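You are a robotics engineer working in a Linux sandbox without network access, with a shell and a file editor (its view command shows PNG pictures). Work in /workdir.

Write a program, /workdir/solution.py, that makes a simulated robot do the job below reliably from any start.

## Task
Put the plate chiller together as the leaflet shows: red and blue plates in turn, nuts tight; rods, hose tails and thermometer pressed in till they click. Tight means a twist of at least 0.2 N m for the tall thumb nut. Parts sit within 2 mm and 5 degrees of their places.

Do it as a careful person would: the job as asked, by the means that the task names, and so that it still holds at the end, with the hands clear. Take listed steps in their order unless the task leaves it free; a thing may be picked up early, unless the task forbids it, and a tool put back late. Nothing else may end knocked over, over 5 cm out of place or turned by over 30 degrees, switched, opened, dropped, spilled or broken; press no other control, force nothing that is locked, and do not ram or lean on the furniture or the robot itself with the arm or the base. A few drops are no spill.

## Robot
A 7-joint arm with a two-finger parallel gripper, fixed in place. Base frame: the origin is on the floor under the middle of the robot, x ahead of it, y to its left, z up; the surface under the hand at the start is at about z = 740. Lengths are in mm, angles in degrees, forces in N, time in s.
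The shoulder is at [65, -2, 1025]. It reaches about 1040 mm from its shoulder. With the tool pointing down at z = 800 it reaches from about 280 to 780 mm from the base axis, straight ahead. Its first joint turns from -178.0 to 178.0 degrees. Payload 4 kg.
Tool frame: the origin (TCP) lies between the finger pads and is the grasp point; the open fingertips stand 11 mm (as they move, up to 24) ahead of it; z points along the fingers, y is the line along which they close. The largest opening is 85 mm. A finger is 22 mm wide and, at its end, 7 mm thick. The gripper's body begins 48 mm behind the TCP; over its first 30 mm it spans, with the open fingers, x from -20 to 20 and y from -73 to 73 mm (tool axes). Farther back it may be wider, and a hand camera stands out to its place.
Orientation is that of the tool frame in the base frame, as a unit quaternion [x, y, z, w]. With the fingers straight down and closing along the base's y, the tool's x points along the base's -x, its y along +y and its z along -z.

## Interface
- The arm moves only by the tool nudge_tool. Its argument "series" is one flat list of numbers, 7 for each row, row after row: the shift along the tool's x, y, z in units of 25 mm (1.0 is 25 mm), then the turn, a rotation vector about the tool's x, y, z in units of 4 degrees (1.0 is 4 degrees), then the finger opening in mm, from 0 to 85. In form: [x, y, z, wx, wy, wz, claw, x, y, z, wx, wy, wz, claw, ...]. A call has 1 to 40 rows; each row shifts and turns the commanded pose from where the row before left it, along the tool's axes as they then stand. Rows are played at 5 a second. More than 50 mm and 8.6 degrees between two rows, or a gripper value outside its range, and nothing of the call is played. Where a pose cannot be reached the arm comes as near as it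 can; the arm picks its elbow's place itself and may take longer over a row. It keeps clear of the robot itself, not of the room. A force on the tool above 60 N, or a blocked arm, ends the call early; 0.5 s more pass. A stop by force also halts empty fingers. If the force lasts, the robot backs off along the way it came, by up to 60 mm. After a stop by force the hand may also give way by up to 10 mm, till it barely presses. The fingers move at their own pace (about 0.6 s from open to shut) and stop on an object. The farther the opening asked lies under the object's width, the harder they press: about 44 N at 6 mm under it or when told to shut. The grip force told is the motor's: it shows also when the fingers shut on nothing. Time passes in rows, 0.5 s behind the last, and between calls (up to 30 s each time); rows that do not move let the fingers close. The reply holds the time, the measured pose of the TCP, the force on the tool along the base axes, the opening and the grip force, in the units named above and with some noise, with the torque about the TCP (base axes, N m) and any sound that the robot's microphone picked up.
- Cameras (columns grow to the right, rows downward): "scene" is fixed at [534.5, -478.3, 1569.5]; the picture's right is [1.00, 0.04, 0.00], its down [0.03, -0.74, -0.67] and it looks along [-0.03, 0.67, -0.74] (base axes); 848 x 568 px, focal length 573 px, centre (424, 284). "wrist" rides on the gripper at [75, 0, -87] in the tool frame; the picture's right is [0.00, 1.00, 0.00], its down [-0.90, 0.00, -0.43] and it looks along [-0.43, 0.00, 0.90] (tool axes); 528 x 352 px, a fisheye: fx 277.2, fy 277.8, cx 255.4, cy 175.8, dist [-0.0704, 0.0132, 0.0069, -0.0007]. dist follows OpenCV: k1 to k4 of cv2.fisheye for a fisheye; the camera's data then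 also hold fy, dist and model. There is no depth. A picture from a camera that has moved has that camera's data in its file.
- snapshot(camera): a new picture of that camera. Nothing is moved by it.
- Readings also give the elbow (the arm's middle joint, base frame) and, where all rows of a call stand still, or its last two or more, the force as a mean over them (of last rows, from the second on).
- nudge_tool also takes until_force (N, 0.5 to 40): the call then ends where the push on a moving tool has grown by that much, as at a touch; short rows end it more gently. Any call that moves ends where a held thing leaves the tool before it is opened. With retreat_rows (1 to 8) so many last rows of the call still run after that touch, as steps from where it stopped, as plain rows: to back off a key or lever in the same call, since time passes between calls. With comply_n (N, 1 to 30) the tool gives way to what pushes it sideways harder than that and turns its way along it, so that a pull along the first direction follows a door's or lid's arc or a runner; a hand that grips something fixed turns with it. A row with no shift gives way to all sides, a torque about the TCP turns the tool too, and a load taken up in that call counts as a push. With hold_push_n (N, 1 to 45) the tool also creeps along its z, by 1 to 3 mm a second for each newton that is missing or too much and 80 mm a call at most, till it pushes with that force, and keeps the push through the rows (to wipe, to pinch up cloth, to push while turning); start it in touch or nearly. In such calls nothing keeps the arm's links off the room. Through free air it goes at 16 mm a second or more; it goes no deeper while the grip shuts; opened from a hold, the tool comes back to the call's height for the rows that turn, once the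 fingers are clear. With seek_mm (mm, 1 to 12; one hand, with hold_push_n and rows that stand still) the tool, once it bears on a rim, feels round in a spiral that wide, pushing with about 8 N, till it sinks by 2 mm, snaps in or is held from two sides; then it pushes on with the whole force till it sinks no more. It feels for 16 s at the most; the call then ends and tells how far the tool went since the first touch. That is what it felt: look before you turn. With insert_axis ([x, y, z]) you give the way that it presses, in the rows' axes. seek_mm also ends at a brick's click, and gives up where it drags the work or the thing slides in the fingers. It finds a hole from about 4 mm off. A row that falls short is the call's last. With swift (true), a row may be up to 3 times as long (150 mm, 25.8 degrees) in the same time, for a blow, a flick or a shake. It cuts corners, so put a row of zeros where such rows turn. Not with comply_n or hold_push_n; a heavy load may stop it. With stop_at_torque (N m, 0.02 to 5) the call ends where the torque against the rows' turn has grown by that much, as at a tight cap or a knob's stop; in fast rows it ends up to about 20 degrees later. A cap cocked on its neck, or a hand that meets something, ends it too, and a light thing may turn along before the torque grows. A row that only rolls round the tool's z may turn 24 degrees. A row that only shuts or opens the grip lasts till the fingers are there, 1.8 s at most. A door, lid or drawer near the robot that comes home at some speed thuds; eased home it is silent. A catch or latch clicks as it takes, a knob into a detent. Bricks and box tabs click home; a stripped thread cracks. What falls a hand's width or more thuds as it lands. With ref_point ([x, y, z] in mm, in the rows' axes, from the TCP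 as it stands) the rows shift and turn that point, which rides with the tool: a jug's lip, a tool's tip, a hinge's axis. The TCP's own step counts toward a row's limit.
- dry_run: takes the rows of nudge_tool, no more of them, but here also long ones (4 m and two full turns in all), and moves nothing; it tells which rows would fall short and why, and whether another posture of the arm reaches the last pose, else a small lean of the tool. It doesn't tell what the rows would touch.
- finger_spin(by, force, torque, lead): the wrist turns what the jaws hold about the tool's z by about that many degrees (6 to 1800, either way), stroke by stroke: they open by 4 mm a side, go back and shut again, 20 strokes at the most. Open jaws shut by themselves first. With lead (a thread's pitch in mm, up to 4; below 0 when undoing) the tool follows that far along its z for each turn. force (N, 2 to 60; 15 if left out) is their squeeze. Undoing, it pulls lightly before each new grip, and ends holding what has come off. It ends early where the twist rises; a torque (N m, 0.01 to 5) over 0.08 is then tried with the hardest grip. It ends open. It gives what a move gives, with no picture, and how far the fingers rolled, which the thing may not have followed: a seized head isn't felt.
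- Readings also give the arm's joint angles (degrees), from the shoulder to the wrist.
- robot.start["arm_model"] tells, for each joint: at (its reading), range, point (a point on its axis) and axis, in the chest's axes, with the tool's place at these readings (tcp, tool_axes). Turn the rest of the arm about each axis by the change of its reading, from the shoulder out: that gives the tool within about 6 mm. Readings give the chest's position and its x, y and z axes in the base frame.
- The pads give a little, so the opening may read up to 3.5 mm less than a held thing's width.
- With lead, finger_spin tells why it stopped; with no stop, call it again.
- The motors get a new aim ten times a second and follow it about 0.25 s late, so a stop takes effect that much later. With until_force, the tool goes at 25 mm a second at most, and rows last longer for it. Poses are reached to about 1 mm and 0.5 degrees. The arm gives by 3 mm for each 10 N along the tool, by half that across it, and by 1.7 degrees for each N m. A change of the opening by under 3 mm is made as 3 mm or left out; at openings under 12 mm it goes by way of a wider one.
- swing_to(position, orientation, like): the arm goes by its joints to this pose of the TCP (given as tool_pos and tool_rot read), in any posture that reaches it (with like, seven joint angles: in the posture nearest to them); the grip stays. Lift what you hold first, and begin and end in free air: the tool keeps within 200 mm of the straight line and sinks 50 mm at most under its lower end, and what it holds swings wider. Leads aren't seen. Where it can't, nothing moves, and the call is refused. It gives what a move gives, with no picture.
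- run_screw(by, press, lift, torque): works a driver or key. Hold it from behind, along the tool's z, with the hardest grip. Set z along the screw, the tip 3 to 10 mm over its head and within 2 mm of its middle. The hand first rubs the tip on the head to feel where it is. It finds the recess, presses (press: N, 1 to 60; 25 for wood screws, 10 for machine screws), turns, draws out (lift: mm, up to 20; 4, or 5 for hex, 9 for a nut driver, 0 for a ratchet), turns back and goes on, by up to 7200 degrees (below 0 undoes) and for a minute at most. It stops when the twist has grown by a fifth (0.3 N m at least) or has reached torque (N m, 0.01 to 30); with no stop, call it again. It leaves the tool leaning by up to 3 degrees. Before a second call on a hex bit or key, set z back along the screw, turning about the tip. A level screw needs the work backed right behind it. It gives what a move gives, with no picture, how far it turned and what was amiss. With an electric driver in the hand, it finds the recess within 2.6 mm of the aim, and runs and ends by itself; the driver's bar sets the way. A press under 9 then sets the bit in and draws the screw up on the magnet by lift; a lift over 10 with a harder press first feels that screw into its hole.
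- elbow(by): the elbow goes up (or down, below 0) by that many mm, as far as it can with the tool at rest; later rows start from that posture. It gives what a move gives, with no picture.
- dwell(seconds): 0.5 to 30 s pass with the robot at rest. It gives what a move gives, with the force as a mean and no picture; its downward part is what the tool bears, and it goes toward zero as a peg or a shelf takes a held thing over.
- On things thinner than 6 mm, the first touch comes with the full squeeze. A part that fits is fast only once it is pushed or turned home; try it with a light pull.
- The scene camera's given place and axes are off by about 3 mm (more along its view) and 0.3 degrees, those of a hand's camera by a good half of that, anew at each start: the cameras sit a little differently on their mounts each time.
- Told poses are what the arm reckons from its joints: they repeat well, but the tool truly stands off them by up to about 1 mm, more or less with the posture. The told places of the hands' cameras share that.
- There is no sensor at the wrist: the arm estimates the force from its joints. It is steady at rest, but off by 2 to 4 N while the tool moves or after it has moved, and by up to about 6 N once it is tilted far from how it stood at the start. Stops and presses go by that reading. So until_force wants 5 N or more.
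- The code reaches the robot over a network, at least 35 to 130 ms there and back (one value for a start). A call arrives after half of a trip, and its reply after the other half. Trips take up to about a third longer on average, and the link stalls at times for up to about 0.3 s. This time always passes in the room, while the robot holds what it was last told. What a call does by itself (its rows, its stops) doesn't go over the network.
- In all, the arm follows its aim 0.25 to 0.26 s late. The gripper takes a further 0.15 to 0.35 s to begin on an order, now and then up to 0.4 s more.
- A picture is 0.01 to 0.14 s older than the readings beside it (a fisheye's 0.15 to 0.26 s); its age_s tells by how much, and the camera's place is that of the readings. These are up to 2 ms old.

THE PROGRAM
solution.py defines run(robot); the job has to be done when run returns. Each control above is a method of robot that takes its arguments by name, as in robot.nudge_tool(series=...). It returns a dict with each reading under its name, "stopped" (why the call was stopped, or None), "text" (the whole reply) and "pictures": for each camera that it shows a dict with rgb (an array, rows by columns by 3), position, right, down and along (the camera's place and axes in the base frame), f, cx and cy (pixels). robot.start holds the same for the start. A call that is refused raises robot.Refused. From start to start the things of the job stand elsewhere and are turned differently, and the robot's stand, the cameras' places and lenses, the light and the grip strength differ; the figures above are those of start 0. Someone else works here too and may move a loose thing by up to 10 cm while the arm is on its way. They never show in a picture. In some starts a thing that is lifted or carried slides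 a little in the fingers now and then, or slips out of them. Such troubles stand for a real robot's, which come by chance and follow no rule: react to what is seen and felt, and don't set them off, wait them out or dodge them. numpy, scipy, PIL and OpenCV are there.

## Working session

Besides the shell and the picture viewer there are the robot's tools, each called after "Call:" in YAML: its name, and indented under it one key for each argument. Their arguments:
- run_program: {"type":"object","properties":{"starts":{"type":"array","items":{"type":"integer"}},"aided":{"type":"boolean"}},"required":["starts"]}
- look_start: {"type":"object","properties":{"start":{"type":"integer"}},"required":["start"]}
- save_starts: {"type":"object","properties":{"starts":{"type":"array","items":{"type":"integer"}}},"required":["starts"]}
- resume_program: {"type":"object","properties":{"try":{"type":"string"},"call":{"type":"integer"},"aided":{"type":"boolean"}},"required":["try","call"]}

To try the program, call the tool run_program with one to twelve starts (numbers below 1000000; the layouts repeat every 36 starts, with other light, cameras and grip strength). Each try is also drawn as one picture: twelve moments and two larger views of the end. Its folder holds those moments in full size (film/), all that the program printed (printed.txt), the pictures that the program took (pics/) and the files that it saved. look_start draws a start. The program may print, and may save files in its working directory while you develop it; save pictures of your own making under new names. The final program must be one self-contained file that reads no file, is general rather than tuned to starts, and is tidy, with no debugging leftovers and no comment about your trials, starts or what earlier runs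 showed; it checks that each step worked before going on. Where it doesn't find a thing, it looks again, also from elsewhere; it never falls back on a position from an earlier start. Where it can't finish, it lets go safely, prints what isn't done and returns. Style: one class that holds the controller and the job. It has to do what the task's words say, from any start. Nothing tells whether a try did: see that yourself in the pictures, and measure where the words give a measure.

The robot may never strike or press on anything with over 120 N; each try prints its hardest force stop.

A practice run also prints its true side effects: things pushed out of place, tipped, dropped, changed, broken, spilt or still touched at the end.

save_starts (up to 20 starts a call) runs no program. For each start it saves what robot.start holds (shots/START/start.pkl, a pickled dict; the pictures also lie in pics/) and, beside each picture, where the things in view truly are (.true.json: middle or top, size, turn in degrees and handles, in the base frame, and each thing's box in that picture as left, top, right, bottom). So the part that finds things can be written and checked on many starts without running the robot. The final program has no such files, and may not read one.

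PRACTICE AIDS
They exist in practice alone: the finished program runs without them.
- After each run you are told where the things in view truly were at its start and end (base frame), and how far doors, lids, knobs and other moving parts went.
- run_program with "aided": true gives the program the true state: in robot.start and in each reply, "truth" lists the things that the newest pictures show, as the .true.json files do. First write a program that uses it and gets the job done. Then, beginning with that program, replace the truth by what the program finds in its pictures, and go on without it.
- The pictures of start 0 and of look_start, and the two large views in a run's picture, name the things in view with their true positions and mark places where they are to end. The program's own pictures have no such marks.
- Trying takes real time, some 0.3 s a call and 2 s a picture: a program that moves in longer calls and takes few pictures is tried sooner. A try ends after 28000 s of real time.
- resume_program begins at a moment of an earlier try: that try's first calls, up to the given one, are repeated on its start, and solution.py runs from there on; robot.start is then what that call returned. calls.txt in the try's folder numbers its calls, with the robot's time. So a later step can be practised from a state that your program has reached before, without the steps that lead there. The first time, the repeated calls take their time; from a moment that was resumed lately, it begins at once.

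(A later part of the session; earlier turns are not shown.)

View /workdir/v/a.png

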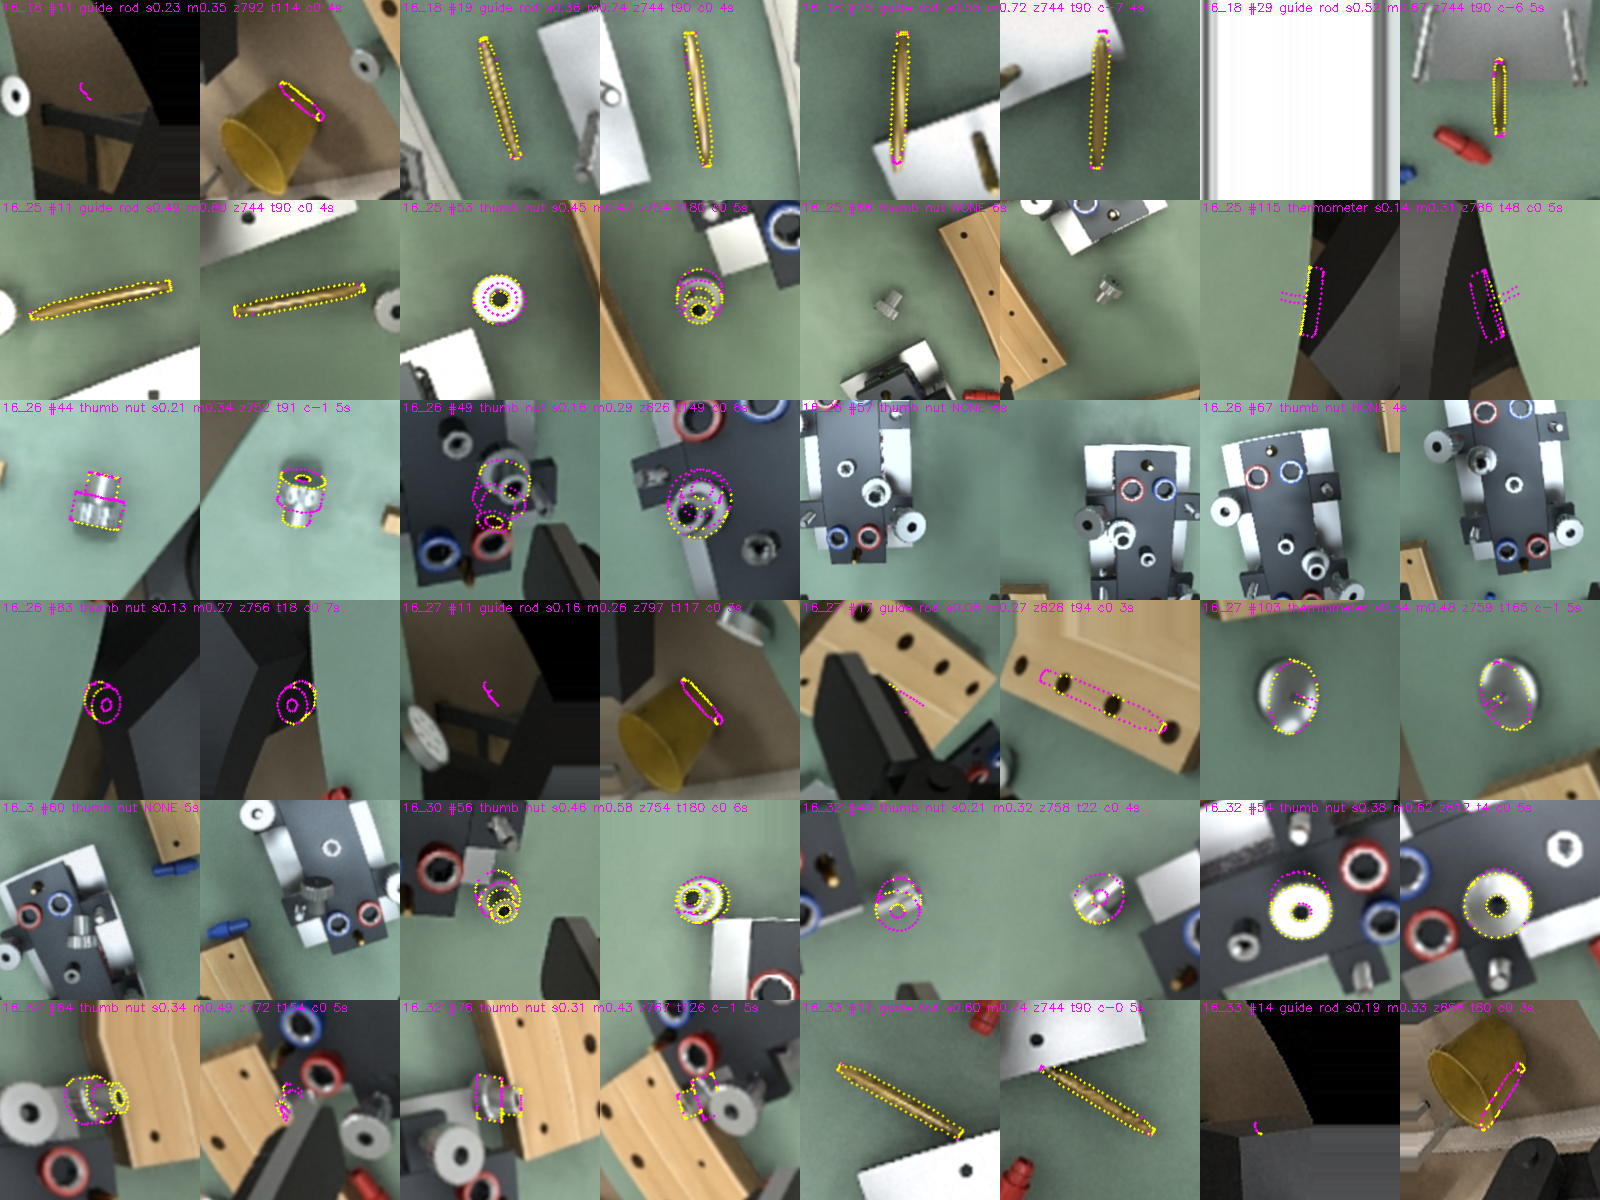

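```bash
cd /workdir/dev; wc -l src/*; cat src/10_head.py src/20_init.py
```

```text
  347 src/10_head.py
  233 src/20_init.py
  296 src/30_see.py
  226 src/40_look.py
  262 src/50_grip.py
  268 src/60_job.py
 1632 total
"""Puts the plate chiller together: rods, gasket plates, pressure plate, nuts, hose tails, thermometer."""
from functools import lru_cache
from itertools import product
from types import SimpleNamespace

import cv2
import numpy as np
from scipy.ndimage import gaussian_filter, map_coordinates
from scipy.spatial.distance import cdist
from scipy.spatial.transform import Rotation

TABLE = 740.0
UP = np.array([0.0, 0.0, 1.0])
UPPER_ARM, FOREARM, WRIST_TO_TCP = 420.8, 314.4, 309.5
SHORTEST_SPAN, LONGEST_SPAN = 250.0, 726.0
CARRY_HEIGHT = 838.0
CAMERA_AT = np.array([75.0, 0.0, -88.0])

# The kit, in each part's own frame: mm, z up from its lower end. "cover" is the pressure plate.
ROD_HOLES = [(-84, 0), (84, 0)]
STUDS = [(-44, -42), (44, 42), (-44, 42), (44, -42)]
SOCKETS = {'red': [(-64, -14.5), (64, 14.5)], 'blue': [(-64, 14.5), (64, -14.5)]}
WIDE_HOLES = [(x, -29.5) for x in (-66, -22, 22, 66)]
BLOCK_HOLES = {'rod': [(-66, 28.5, 14), (66, 28.5, 14)], 'thermometer': [(x, y, 8) for x, y in [(0, 28.5)] + WIDE_HOLES]}
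RACK_PITCH, RACK_TOP = 86.0, TABLE + 14
KIT = [('cover', None, 1), ('base', None, 1), ('block', None, 1), ('plate', 'red', 4), ('plate', 'blue', 4), ('rod', None, 2),
       ('tail', 'red', 2), ('tail', 'blue', 2), ('thermometer', None, 1), ('nut', None, 4)]
PLATE_PITCH = 4.2
TIGHT = 0.3
GASKET = [(-44, 26.2), (72, 26.2), (75.5, 23), (75.5, 7), (72, 3.8), (59, 2.5), (56.5, -1), (49, -23), (44, -26.2)]

# Boxes: x, y, half length, half width, bottom, top.
BOXES = {
    'base': [(0, 0, 100, 56, 0, 15)],
    'block': [(0, 0, 82, 48, 0, 26.3)],
    'plate': [(0, 0, 91, 28, 0, 2.3), (0, 0, 76.5, 27.5, 2.3, 4.2)],
    'cover': [(0, 0, 97, 28, 0, 10), (-44, 0, 13, 55, 0, 10), (44, 0, 13, 55, 0, 10)],
    'rack': [(x, 0, 6, 165, 0, 14) for x in (-50, 50)] + [(0, y, 44, 6, 0, 10) for y in (-86, 86)],
    'leaflet': [(0, 1.5, 213, 1.5, 0, 302)],
}
# Round pieces: x, y, bottom, top, radius.
ROUNDS = {
    'base': [(x, y, 15, 83, 4) for x, y in STUDS],
    'cover': [(x, y, 10, 25, 10.5) for x, y in SOCKETS['red'] + SOCKETS['blue']] + [(0, 0, 10, 28, 7)],
    'rod': [(0, 0, 0, 11.5, 3), (0, 0, 11.5, 66, 4), (0, 0, 66, 71, 3.1), (0, 0, 71, 75, 2)],
    'nut': [(0, 0, 0, 12, 8), (0, 0, 12, 27, 12.8)],
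    'tail': [(0, 0, 0, 12, 6.2), (0, 0, 12, 28, 9), (0, 0, 28, 51, 6.5)],
    'thermometer': [(0, 0, 0, 19.3, 2.25), (0, 0, 19.3, 29.5, 21.6)],
}
# Holes and painted circles: x, y, z, radius, the shade that is stronger inside.
CIRCLES = {
    'base': [(x, y, 15, 3.2, 'dark') for x, y in ROD_HOLES],
    'block': [(x, y, 26.3, 6.5, 'dark') for x, y in WIDE_HOLES],
    'cover': ([(x, y, 24, 6.6, 'dark') for x, y in SOCKETS['red'] + SOCKETS['blue']] + [(0, 0, 28, 7, 'any')]
              + [(x, y, 10, 4.9, 'any') for x, y in STUDS + ROD_HOLES]),
    'nut': [(0, 0, 27, 4.2, 'dark'), (0, 0, 0, 4.2, 'dark')],
    'thermometer': [(0, 0, 29.5, 20, 'light')],
}
# How a part can lie: the tilt of its z, and the place along z that shows best from above.
RESTS = {
    'base': [(0, 15)], 'block': [(0, 25)], 'cover': [(0, 8)], 'plate': [(0, 3)], 'rod': [(90, 37)],
    'nut': [(0, 27), (90, 16), (180, 9)], 'tail': [(90, 25), (0, 25), (180, 25)], 'thermometer': [(42.6, 28)],
}
# Least score of the shape seen from above, and least share of its lines, for a part to count as seen.
LEAST_SCORE = {'base': 0.4, 'block': 0.4, 'cover': 0.45, 'plate': 0.2, 'rod': 0.2, 'nut': 0.3, 'tail': 0.5, 'thermometer': 0.3}
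LEAST_MATCH = {'base': 0.35, 'block': 0.35, 'cover': 0.35, 'plate': 0.33, 'rod': 0.31, 'nut': 0.33, 'tail': 0.33,
               'thermometer': 0.33}
# Gripped along its z: the width there, the deepest and the shallowest place for the fingertips, the most slant.
END_GRIPS = {'rod': (8, 39, 51, 0), 'plate': (56, -11.5, 2.5, 0), 'cover': (14, 11.5, 17.5, 16), 'nut': (25.5, 3, 17, 16),
             'tail': (13, 29, 37, 0), 'thermometer': (44, 10, 22, 16)}
# Gripped from aside: the width and the place along z, the best first.
SIDE_GRIPS = {'rod': [(8, 34), (8, 50)], 'nut': [(25.5, 19)], 'tail': [(18, 21), (13, 42), (12.4, 0)],
              'thermometer': [(44, 23.5)]}
# Tilts at which a part may be set down to be gripped anew, the most helpful first.
SET_DOWN_TILTS = {'rod': (90,), 'nut': (0, 90), 'tail': (0, 90), 'thermometer': (42.6,)}
# How far a held part may be from where it is thought: along and about x, y and z.
HOLD_DOUBT = {'rod': (1, 1, 2, 2, 2, 0), 'plate': (1, 1, 3, 1.5, 1.5, 0.5), 'cover': (1, 1, 3, 1, 1, 1.5),
              'nut': (0.3, 0.3, 2, 0, 0, 0), 'tail': (0.3, 0.3, 2, 0, 0, 0), 'thermometer': (2, 2, 3, 1, 1, 0)}
NAMES = {'rod': 'guide rod', 'plate': 'gasket plate', 'cover': 'pressure plate', 'nut': 'thumb nut', 'tail': 'hose tail'}
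SHADES = {'base': 'grey', 'block': 'wood', 'cover': 'grey', 'rod': 'wood', 'nut': 'grey', 'thermometer': 'grey'}
# The shade that gives a lost part away, where it is not the part's colour.
TINTS = {'rod': 'brass', 'cover': 'red', 'nut': 'grey', 'thermometer': 'grey'}


def turn(vector):
    """Rotation matrix of a rotation vector in degrees."""
    return cv2.Rodrigues(np.radians(np.asarray(vector, float)))[0]


def turn_vector(matrix):
    """Rotation vector, in degrees, of a rotation matrix."""
    return np.degrees(Rotation.from_matrix(matrix).as_rotvec())


def lean_of(axes):
    """Rotation vector by which a tool with these axes leans away from pointing straight down."""
    return unit(np.cross(-UP, axes[:, 2])) * angle_between(-UP, axes[:, 2])


def yawed(angle):
    return turn([0, 0, angle])


def heading(vector):
    return np.degrees(np.arctan2(vector[1], vector[0]))


def wrap(angle, period=360.0):
    return (angle + period / 2) % period - period / 2


def unit(vector):
    return vector / (np.linalg.norm(vector, axis=-1, keepdims=True) + 1e-9)


def angle_between(a, b):
    return np.degrees(np.arccos(np.clip(unit(a) @ unit(b), -1, 1)))


def level_distance(a, b):
    return np.hypot(a[0] - b[0], a[1] - b[1])


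def facing(yaw, tilt=0.0):
    """Tool axes: fingers down, camera side towards yaw, fingers leaning that way by tilt."""
    return yawed(yaw) @ np.diag([1.0, -1.0, -1.0]) @ turn([0, tilt, 0])


def fingertip(opening):
    """How far the fingertips stand ahead of the TCP."""
    return np.sqrt(57.15 ** 2 - (opening / 2 - 5.5) ** 2) - 32.85


def thing(kind, pos, axes, colour=None):
    return SimpleNamespace(kind=kind, pos=np.array(pos, float), axes=axes, colour=colour, fixed=False, seen=True,
                           match=0.0, score=0.0, misses=0, screwed=0.0)


def point_of(part, *local):
    return part.pos + part.axes @ np.array(local, float)


def slant_in(grip, part):
    """The angle, about the line along which the fingers close, from the fingers to the part's z."""
    x, _, z = part.axes[:, 2] @ grip.axes
    return np.degrees(np.arctan2(x, z))


def name_of(kind, colour=None):
    return ' '.join(filter(None, [colour, NAMES.get(kind, kind)]))


def box_points(low, high, spacing):
    """Points on the faces of a box."""
    grid = np.array(list(product(*(np.linspace(a, b, 2 + int(abs(b - a) / spacing)) for a, b in zip(low, high)))))
    return grid[((grid == grid.min(0)) | (grid == grid.max(0))).any(1)]


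def plane(window, height, cell):
    x, y = np.meshgrid(np.arange(window[0], window[2], cell), np.arange(window[1], window[3], cell))
    return np.stack([x, y, np.full_like(x, height)], -1)


def around(place, half):
    return np.r_[place[:2] - half, place[:2] + half]


def circle_points(x, y, z, radius, count):
    angle = np.linspace(0, 2 * np.pi, count, endpoint=False)
    return np.stack([x + radius * np.cos(angle), y + radius * np.sin(angle), np.full(count, float(z))], 1)


@lru_cache(None)
def pieces(kind):
    """Surface points of each convex piece of a part."""
    boxes = [box_points((x - a, y - b, low), (x + a, y + b, high), 12) for x, y, a, b, low, high in BOXES.get(kind, [])]
    return boxes + [np.concatenate([circle_points(x, y, z, r, 16) for z in np.linspace(low, high, 4)])
                    for x, y, low, high, r in ROUNDS.get(kind, [])]


def surface(part):
    return np.concatenate(pieces(part.kind)) @ part.axes.T + part.pos


def middle(kind):
    points = np.concatenate(pieces(kind))
    return (points.min(0) + points.max(0)) / 2


def centre(part):
    return point_of(part, *middle(part.kind))


def resting(kind, place, axes, support, colour=None, anchor=None):
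    """A part with its middle (or the anchor on its z) over the place and its lowest point on the support's height."""
    part = thing(kind, np.r_[place[:2], 0] - axes @ (middle(kind) if anchor is None else anchor * UP), axes, colour)
    part.pos[2] += support - surface(part)[:, 2].min()
    return part


def gap(points, part):
    """Distance of each point from the part, below zero inside it."""
    x, y, z = np.moveaxis((points - part.pos) @ part.axes, -1, 0)
    result = np.full(x.shape, np.inf)
    for cx, cy, a, b, low, high in BOXES.get(part.kind, []):
        result = np.minimum(result, np.maximum.reduce([abs(x - cx) - a, abs(y - cy) - b, low - z, z - high]))
    for cx, cy, low, high, r in ROUNDS.get(part.kind, []):
        result = np.minimum(result, np.maximum.reduce([np.hypot(x - cx, y - cy) - r, low - z, z - high]))
    return result


@lru_cache(None)
def hand_pieces(opening):
    """Surface points of fingers, links, body, camera and wrist in the tool frame."""
    side, tip = opening / 2, fingertip(opening)
    links = [(11, 3.6, (side + 3.6, tip - 3.6), (side + 3.6, tip - 34)),
             (13.5, 6.5, (side + 9, tip - 40), (side + 25.5, tip - 51)),
             (19.5, 6, (side + 7.5, tip - 44.5), (13.2, -77.5)),
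             (12, 6, (side + 25.5, tip - 51), (60, -65 - 0.28 * opening))]
    result = []
    for (width, radius, start, end), sign in product(links, (-1, 1)):
        span = np.subtract(end, start)
        bar = box_points((-width, -radius, -radius), (width, np.linalg.norm(span) + radius, radius), 7)
        result.append((bar @ turn([heading(span), 0, 0]).T + [0, *start]) * [1, sign, 1])
    body = [((-30, -38, -80), (30, 38, -63)), ((-38, -40, -150), (38, 40, -80)), ((-56, -20, -122), (-38, 20, -80)),
            ((-45, -45, -320), (70, 45, -150))]
    camera = box_points((-30, -17, -32), (15, 17, 0), 15) @ turn([0, -25.5, 0]).T + CAMERA_AT
    return result + [box_points(low, high, 18) for low, high in body] + [camera]


def hand_points(pos, axes, opening):
    return np.concatenate(hand_pieces(round(opening))) @ axes.T + pos


def camera_pose(view, mount):
    """The camera's place and axes: as told, put right by how it really sits on its mount."""
    return view.eye + view.lens @ mount[:3], view.lens @ turn(mount[3:])


def project(view, mount, points):
    """Pixel (column, row) of each point in a picture of the wrist's fisheye."""
    eye, axes = camera_pose(view, mount)
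    x, y, z = np.moveaxis((points - eye) @ axes, -1, 0)
    radius = np.hypot(x, y) + 1e-9
    angle = np.arctan2(radius, z)
    bent = angle * np.polyval([*view.dist[::-1], 1], np.minimum(angle, 1.2) ** 2) / radius
    return np.stack([view.cx + view.fx * bent * x, view.cy + view.fy * bent * y], -1)


def sample(image, pixels, outside=0.0):
    return map_coordinates(image, [pixels[..., 1], pixels[..., 0]], order=1, cval=outside)


def shades(rgb, table):
    """How much each pixel looks like each material, judged against the table's colour."""
    tone = np.log(cv2.GaussianBlur(rgb.astype(np.float32), (0, 0), 0.7) + 8)
    u, v = tone[..., 0] - tone[..., 1] - table[0], tone[..., 2] - tone[..., 1] - table[1]
    solid = np.clip((np.hypot(u, v) - 0.03) / 0.11, 0, 1)
    maps = {'red': (u + 1.2 * np.minimum(v - 0.1, 0) - 0.22) / 0.4, 'blue': (v - u - 0.1) / 0.4,
            'wood': np.minimum(-0.02 - v, u - 0.1) / 0.1, 'brass': np.minimum(-0.2 - v, 0.3 - abs(u - 0.35)) / 0.15,
            'table': 1 - solid, 'grey': np.minimum(solid, 2 - np.hypot(u - 0.14, v - 0.13) / 0.09)}
    maps = {name: np.clip(value, 0, 1).astype(np.float32) for name, value in maps.items()}
    light = np.exp(tone.mean(-1) - table[2])
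    maps.update(light=light, dark=-light, redness=np.float32(u + np.minimum(v, 0)), blueness=np.float32(v - u),
                u=np.float32(u), v=np.float32(v))
    return maps


def outline(part, eye):
    """The part's lines that face the eye, in its own frame: points, directions, shade and whether it is a cord."""
    eye = (eye - part.pos) @ part.axes
    lines = []

    def straight(a, b, shade='any', cord=False):
        a, b = np.array(a, float), np.array(b, float)
        count = int(np.clip(np.linalg.norm(b - a) / 3, 2, 24))
        lines.append((a + np.outer((np.arange(count) + 0.5) / count, b - a), np.tile(unit(b - a), (count, 1)), shade, cord))

    def ring(x, y, z, radius, shade='any', cord=False):
        points = circle_points(x, y, z, radius, int(np.clip(2.5 * radius, 16, 40)))
        lines.append((points, np.cross(UP, points - [x, y, z]) / radius * np.sign(eye[2] - z), shade, cord))

    if part.kind == 'plate':
        side = 1 if part.colour == 'red' else -1
        loop = [(turned * x, turned * side * y, 3.5) for turned in (1, -1) for x, y in GASKET]
        for a, b in zip(loop, np.roll(loop, -1, 0)):
            straight(a, b, part.colour + 'ness', True)
        for x in (-1, 1):
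            ring(64 * x, -14.5 * x * side, 3.5, 9, part.colour + 'ness', True)
    elif part.kind == 'leaflet':
        corners = [(-213, 0, 200), (-213, 0, 0), (213, 0, 0), (213, 0, 200)]
        for a, b in zip(corners, corners[1:]):
            straight(a, b)
    else:
        for x, y, a, b, low, high in BOXES.get(part.kind, []):
            corners = np.array([(x - a, y - b), (x + a, y - b), (x + a, y + b), (x - a, y + b)], float)
            for start, end in zip(corners, np.roll(corners, -1, 0)):
                near = (eye[:2] - start) @ [end[1] - start[1], start[0] - end[0]] > 0
                z = low if near and part.kind != 'base' else high
                straight((*start, z), (*end, z))
                outer = gap(lines[-1][0] * [1, 1, 0] + (low + high) / 2 * UP, thing(part.kind, 0, np.eye(3))) > -0.1
                lines[-1] = (lines[-1][0][outer], lines[-1][1][outer], 'any', False)
    for x, y, low, high, radius in ROUNDS.get(part.kind, []) if part.kind != 'cover' else []:
        spread = np.degrees(np.arccos(min(1, radius / level_distance(eye, (x, y)))))
        for side in (-spread, spread):
            flank = [x, y, 0] + yawed(heading(eye - [x, y, 0]) + side) @ [radius, 0, 0]
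            straight(flank + low * UP, flank + high * UP)
        for z in {'base': [], 'rod': {0, 75} & {low, high}, 'thermometer': {low} - {0}}.get(part.kind, [low, high]):
            ring(x, y, z, radius)
    for circle in CIRCLES.get(part.kind, []):
        ring(*circle)
    return lines


@lru_cache(None)
def probes(kind, colour):
    """Points from a part's middle: where its tint shows, just beside that, and on its surface."""
    part, body = thing(kind, 0, np.eye(3), colour), np.concatenate(pieces(kind))
    cloud = np.random.default_rng(0).uniform(body.min(0) - 10, body.max(0) + 10, (6000, 3))
    if kind == 'plate':
        inside = np.concatenate([line[0] for line in outline(part, UP)])[::2]
    elif kind == 'cover':
        inside = np.concatenate([circle_points(x, y, z, 9, 16) for x, y in SOCKETS['red'] for z in (18, 24)])
    else:
        inside = cloud[gap(cloud, part) < 0]
    away = cdist(cloud, inside).min(1) if kind in BOXES else gap(cloud, part) + 3
    beside = cloud[(away > 6) & (away < 11)]
    return [points - middle(kind) for points in (inside[:90], beside[:90], body[::1 + len(body) // 90])]


def stencil(part, cell):
    """Weights, seen from above, that score a shade inside the part's footprint against the rim around it."""
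    half = int((np.abs(surface(part)[:, :2]).max() + 14) / cell)

    def drawn(points):
        return np.int32(np.round(16 * ((points @ part.axes.T + part.pos)[:, :2] / cell + half)))

    inside = np.zeros((2 * half + 1,) * 2, np.uint8)
    if part.kind == 'plate':
        for points, *_ in outline(part, part.pos + UP):
            cv2.polylines(inside, [drawn(points)], False, 1, max(1, round(4 / cell)), shift=4)
    else:
        for points in pieces(part.kind)[part.kind == 'thermometer':]:
            cv2.fillConvexPoly(inside, cv2.convexHull(drawn(points)), 1, shift=4)
    away = cv2.distanceTransform(1 - inside, cv2.DIST_L2, 3) * cell
    rim = (away > 2.5) & (away < 10)
    return np.float32(inside / inside.sum() - rim / rim.sum())


class ChillerAssembly:
    """The controller and the job. A step that goes amiss raises RuntimeError and is then tried again."""

    def __init__(self, robot):
        self.robot = robot
        points = robot.start['arm_model']['point']
        self.shoulder = np.array(robot.start['chest position']) + [*points[0][:2], points[1][2]]
        self.mount = np.zeros(6)
        self.table_colour = self.table_outline = self.table_sector = None
        self.parts = []
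        self.base = self.block = self.cover = None
        self.held = self.held_at = self.held_axes = None
        self.clicked = False
        self.read(robot.start)
        self.aim, self.aim_axes, self.claw = self.pos, self.axes, 85.0

    # ---- Moving

    def read(self, reply):
        self.reply = reply
        self.pos = np.array(reply['tool_pos'], float)
        self.axes = Rotation.from_quat(reply['tool_rot']).as_matrix()
        self.joints = np.array(reply['joint angles'], float)
        self.opening = reply['opening']
        self.stopped = reply.get('stopped')
        self.clicked |= any(line.startswith('heard') and ('snap' in line or 'click' in line)
                            for line in reply.get('text', '').splitlines())
        if self.held is not None:
            self.held.pos, self.held.axes = self.pos + self.axes @ self.held_at, self.axes @ self.held_axes

    def hold(self, part):
        """Notes how the part sits in the hand."""
        self.held, self.held_at, self.held_axes = part, (part.pos - self.pos) @ self.axes, self.axes.T @ part.axes

    def send(self, rows, **options):
        """Plays the rows; tells whether they ran to their end."""
        before = self.opening
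        for first in range(0, len(rows), 40):
            self.read(self.robot.nudge_tool(series=[float(v) for row in rows[first:first + 40] for v in row], **options))
            if self.held is not None and ('left the tool' in (self.stopped or '') or self.opening < before - 4):
                lost, self.held = self.held, None
                lost.seen = False
                self.aim, self.aim_axes = self.pos, self.axes
                raise RuntimeError(f'the {name_of(lost.kind, lost.colour)} slipped out of the fingers')
            if self.stopped:
                return False
        return True

    def glide(self, poses, step=40.0, **options):
        """Goes through the poses in straight lines; tells whether it got to the last one unstopped."""
        rows, pos, axes = [], self.aim, self.aim_axes
        for next_pos, next_axes in poses:
            shift, twist = next_pos - pos, turn_vector(axes.T @ next_axes)
            count = int(max(1, np.ceil(np.linalg.norm(shift) / step), np.ceil(np.linalg.norm(twist) / 8)))
            rows += [[*(shift @ axes @ turn(twist * i / count)) / count / 25, *twist / count / 4, self.claw]
                     for i in range(count)]
            pos, axes = next_pos, next_axes
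        if self.send(rows, **options):
            self.aim, self.aim_axes = pos, axes
            if np.linalg.norm(self.pos - pos) < 4 and np.linalg.norm(turn_vector(self.axes.T @ axes)) < 1.5:
                return True
        elif len(poses) == 1 and 'line' in self.reply['text']:
            way = unit(pos - self.aim)
            self.aim = self.aim + way * ((self.pos - self.aim) @ way)
            return False
        self.aim, self.aim_axes = self.pos, self.axes
        return False

    def move(self, pos, axes=None, step=30.0):
        """Goes straight to a pose in free air."""
        pose = np.array(pos, float), self.aim_axes if axes is None else axes
        if not self.glide([pose], step) and (self.stopped or not self.glide([pose], step)):
            raise RuntimeError('the hand did not get where it was sent')

    def feel(self, pos, force=7.0, step=5.0):
        """Goes straight towards a place, but no farther than a touch; tells how far it stayed from it."""
        way = unit(pos - self.aim)
        self.glide([(pos, self.aim_axes)], step, until_force=force)
        return (pos - self.pos) @ way

    def press(self, force, rows=8, **options):
        self.send([[0] * 6 + [self.claw]] * rows, hold_push_n=force, **options)
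        self.aim, self.aim_axes = self.pos, self.axes

    def roll(self, angle, **options):
        """Turns the tool about its z, clockwise seen from behind; tells whether it got all the way."""
        count = int(np.ceil(abs(angle) / 24))
        ran = self.send([[0, 0, 0, 0, 0, angle / count / 4, self.claw]] * count, **options)
        self.aim_axes = self.aim_axes @ turn([0, 0, angle])
        if options or np.linalg.norm(turn_vector(self.axes.T @ self.aim_axes)) > 4:
            self.aim, self.aim_axes = self.pos, self.axes
        return ran

    def jaws(self, opening):
        self.held, self.claw = None, float(np.clip(opening, 0, 85))
        self.send([[0] * 6 + [self.claw]] * 2)

    def posture(self, pos, axes):
        """Joint angles that reach the pose with the elbow up and some room to spare, or None."""
        wrist = pos - WRIST_TO_TCP * axes[:, 2] - self.shoulder
        span = np.linalg.norm(wrist)
        if not SHORTEST_SPAN <= span <= LONGEST_SPAN:
            return None
        bend = np.degrees(np.arccos((span ** 2 - UPPER_ARM ** 2 - FOREARM ** 2) / (2 * UPPER_ARM * FOREARM)))
        lean = angle_between(wrist, UP) - np.degrees(np.arccos((span ** 2 + UPPER_ARM ** 2 - FOREARM ** 2)
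                                                               / (2 * UPPER_ARM * span)))
        hand = (yawed(heading(wrist)) @ turn([0, lean + bend, 0])).T @ axes
        joints = np.array([heading(wrist), lean, 0, bend, -heading(hand[:, 2]), angle_between(hand[:, 2], UP),
                           heading(hand[2])])
        if abs(joints[4]) > 90 and joints[5] < 35:
            joints[4:] = wrap(joints[4] + 180), -joints[5], wrap(joints[6] + 180)
        return joints if abs(joints[4]) < 140 and joints[5] < 112 and abs(joints[6]) < 155 else None

    def within_reach(self, pos, axes):
        """The nearest place on the same level that the arm's length allows."""
        wrist = pos - WRIST_TO_TCP * axes[:, 2] - self.shoulder
        out = np.hypot(*wrist[:2])
        nearest, farthest = (np.sqrt(max(span ** 2 - wrist[2] ** 2, 0)) for span in (SHORTEST_SPAN + 1, LONGEST_SPAN - 1))
        return pos + unit(wrist * [1, 1, 0]) * (np.clip(out, nearest, farthest) - out)

    def eased(self, pos, axes):
        """The pose, drawn into reach and set more upright as far as the wrist needs."""
        for share in np.linspace(0, 1, 11):
            tool = turn(-share * lean_of(axes)) @ axes
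            if self.posture(self.within_reach(pos, tool), tool) is not None:
                return self.within_reach(pos, tool), tool
        return self.within_reach(pos, axes), axes

    def rise(self, height=CARRY_HEIGHT + 25):
        self.move(*self.eased(np.r_[self.aim[:2], max(self.aim[2], height)], self.aim_axes), step=20)

    def room(self, pos, axes, opening, load=None, ignore=()):
        """The least gap from the hand, and a load given in the tool frame, to the things; below 0 at the table."""
        points = hand_points(pos, axes, opening)
        if points[:, 2].min() < TABLE + 1.2:
            return -1.0
        if load is not None:
            points = np.r_[points, load @ axes.T + pos]
        least = 100.0
        low = points[points[:, 2] < TABLE + 140]
        for part in self.parts:
            if part is self.held or any(part is other for other in ignore):
                continue
            if part.kind == 'leaflet':
                least = min(least, gap(points, part).min() - 8)
            elif len(low) and level_distance(part.pos, pos) < (450 if part.kind in BOXES else 280):
                least = min(least, gap(low, part).min())
        return least

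    def load(self):
        return None if self.held is None else (surface(self.held) - self.pos) @ self.axes

    def route(self, start, end, height, pull):
        """Poses on an arc round the arm's column at that height, drawn in by pull in the middle."""
        def described(pos, axes):
            wrist = pos - WRIST_TO_TCP * axes[:, 2] - self.shoulder
            own = yawed(-heading(wrist)) @ axes
            return np.array([heading(wrist), np.hypot(*wrist[:2]), pos[2], *lean_of(own),
                             heading(turn(-lean_of(own)) @ own[:, 0])])

        first, last = (described(*self.eased(np.r_[pos[:2], max(pos[2], height)], axes)) for pos, axes in (start, end))
        change = last - first
        count = int(max(2, np.linalg.norm(end[0] - start[0]) / 30, pull / 10, abs(change[0]) / 4, abs(change[6]) / 10,
                        np.linalg.norm(change[3:6]) / 7))
        poses = []
        for share in np.linspace(0, 1, count + 1):
            azimuth, out, z, *lean, twist = first + share * change
            axes = yawed(azimuth) @ turn(lean) @ facing(twist)
            pos = self.shoulder + yawed(azimuth) @ [out - pull * np.sin(np.pi * share), 0, 0] + WRIST_TO_TCP * axes[:, 2]
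            poses.append(self.eased(np.r_[pos[:2], z], axes))
        return poses

    def travel(self, pos, axes, claw=None, floor=CARRY_HEIGHT):
        """Up, round the column and down to a pose, with hand and load over the floor's height and clear of things."""
        if self.joints[1] < -30 or abs(self.joints[2]) > 25 or abs(self.joints[4]) > 110:
            raised = self.eased(np.r_[self.aim[:2], max(self.aim[2], TABLE + 160)], self.aim_axes)
            self.glide([raised], 20)
            self.swing(*raised)
        start, load = (self.aim, self.aim_axes), self.load()
        wide = self.opening if claw is None else max(self.opening, claw)
        body = np.concatenate(hand_pieces(round(wide)) + ([] if load is None else [load]))
        lowest = floor - min((body @ tool.T)[:, 2].min() for tool in (self.aim_axes, axes))
        for rise, pull in sorted(product(range(0, 300, 20), (0, 60, 120)), key=sum):
            poses = self.route(start, (pos, axes), lowest + rise, pull)
            ends = min(self.room(*poses[0], wide, load), self.room(*poses[-1], wide, load))
            if all(self.room(*pose, wide, load) >= min(14, max(ends - 2, 4)) for pose in poses):
                break
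        else:
            raise RuntimeError('there is no free way for the hand')
        if np.linalg.norm(poses[0][0] - self.aim) > 1 and claw is not None and claw != self.claw:
            self.move(*poses.pop(0))
        self.claw = self.claw if claw is None else float(np.clip(claw, 0, 85))
        poses += [(pos, axes)] * (1 + (np.linalg.norm(poses[-1][0] - pos) > 1))
        if not self.glide(poses):
            if self.stopped:
                raise RuntimeError('the hand met something on its way')
            above = self.eased(np.r_[pos[:2], max(pos[2], lowest + rise + 60)], axes)
            self.glide([self.eased(np.r_[self.aim[:2], max(self.aim[2], above[0][2])], self.aim_axes)])
            self.swing(*above)
            self.move(pos, axes)

    def tool_at(self, joints):
        upper = yawed(joints[0]) @ turn([0, joints[1], 0])
        fore = upper @ yawed(-joints[2]) @ turn([0, joints[3], 0])
        axes = fore @ yawed(-joints[4]) @ turn([0, joints[5], 0]) @ yawed(180 - joints[6])
        return self.shoulder + UPPER_ARM * upper[:, 2] + FOREARM * fore[:, 2] + WRIST_TO_TCP * axes[:, 2], axes

    def swing_once(self, pos, axes, joints):
        """Goes to a pose by the joints, into the posture nearest to these; tells whether the robot took the order."""
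        try:
            self.read(self.robot.swing_to(position=pos.tolist(), like=joints.tolist(),
                                          orientation=Rotation.from_matrix(axes).as_quat().tolist()))
        except self.robot.Refused:
            return False
        self.aim, self.aim_axes = (self.pos, self.axes) if self.stopped else (pos, axes)
        return True

    def swing(self, pos, axes):
        """Goes to a pose with the elbow up: in one swing, or else in short ones with the upper arm raised on the way."""
        joints = self.posture(pos, axes)
        if joints is None or self.swing_once(pos, axes, joints):
            return
        shares = np.linspace(0, 1, 5 + int(abs(joints - self.joints).max() / 40))[1:-1]
        for lift in range(10, 90, 10):
            steps = [self.joints + share * (joints - self.joints) - lift * np.eye(7)[1] for share in shares]
            if all(self.room(*self.tool_at(step), 85, self.load()) > 50 and self.tool_at(step)[0][2] > TABLE + 200
                   for step in steps):
                for step in steps:
                    self.swing_once(*self.tool_at(step), step)
                self.swing_once(pos, axes, joints)
                return
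```

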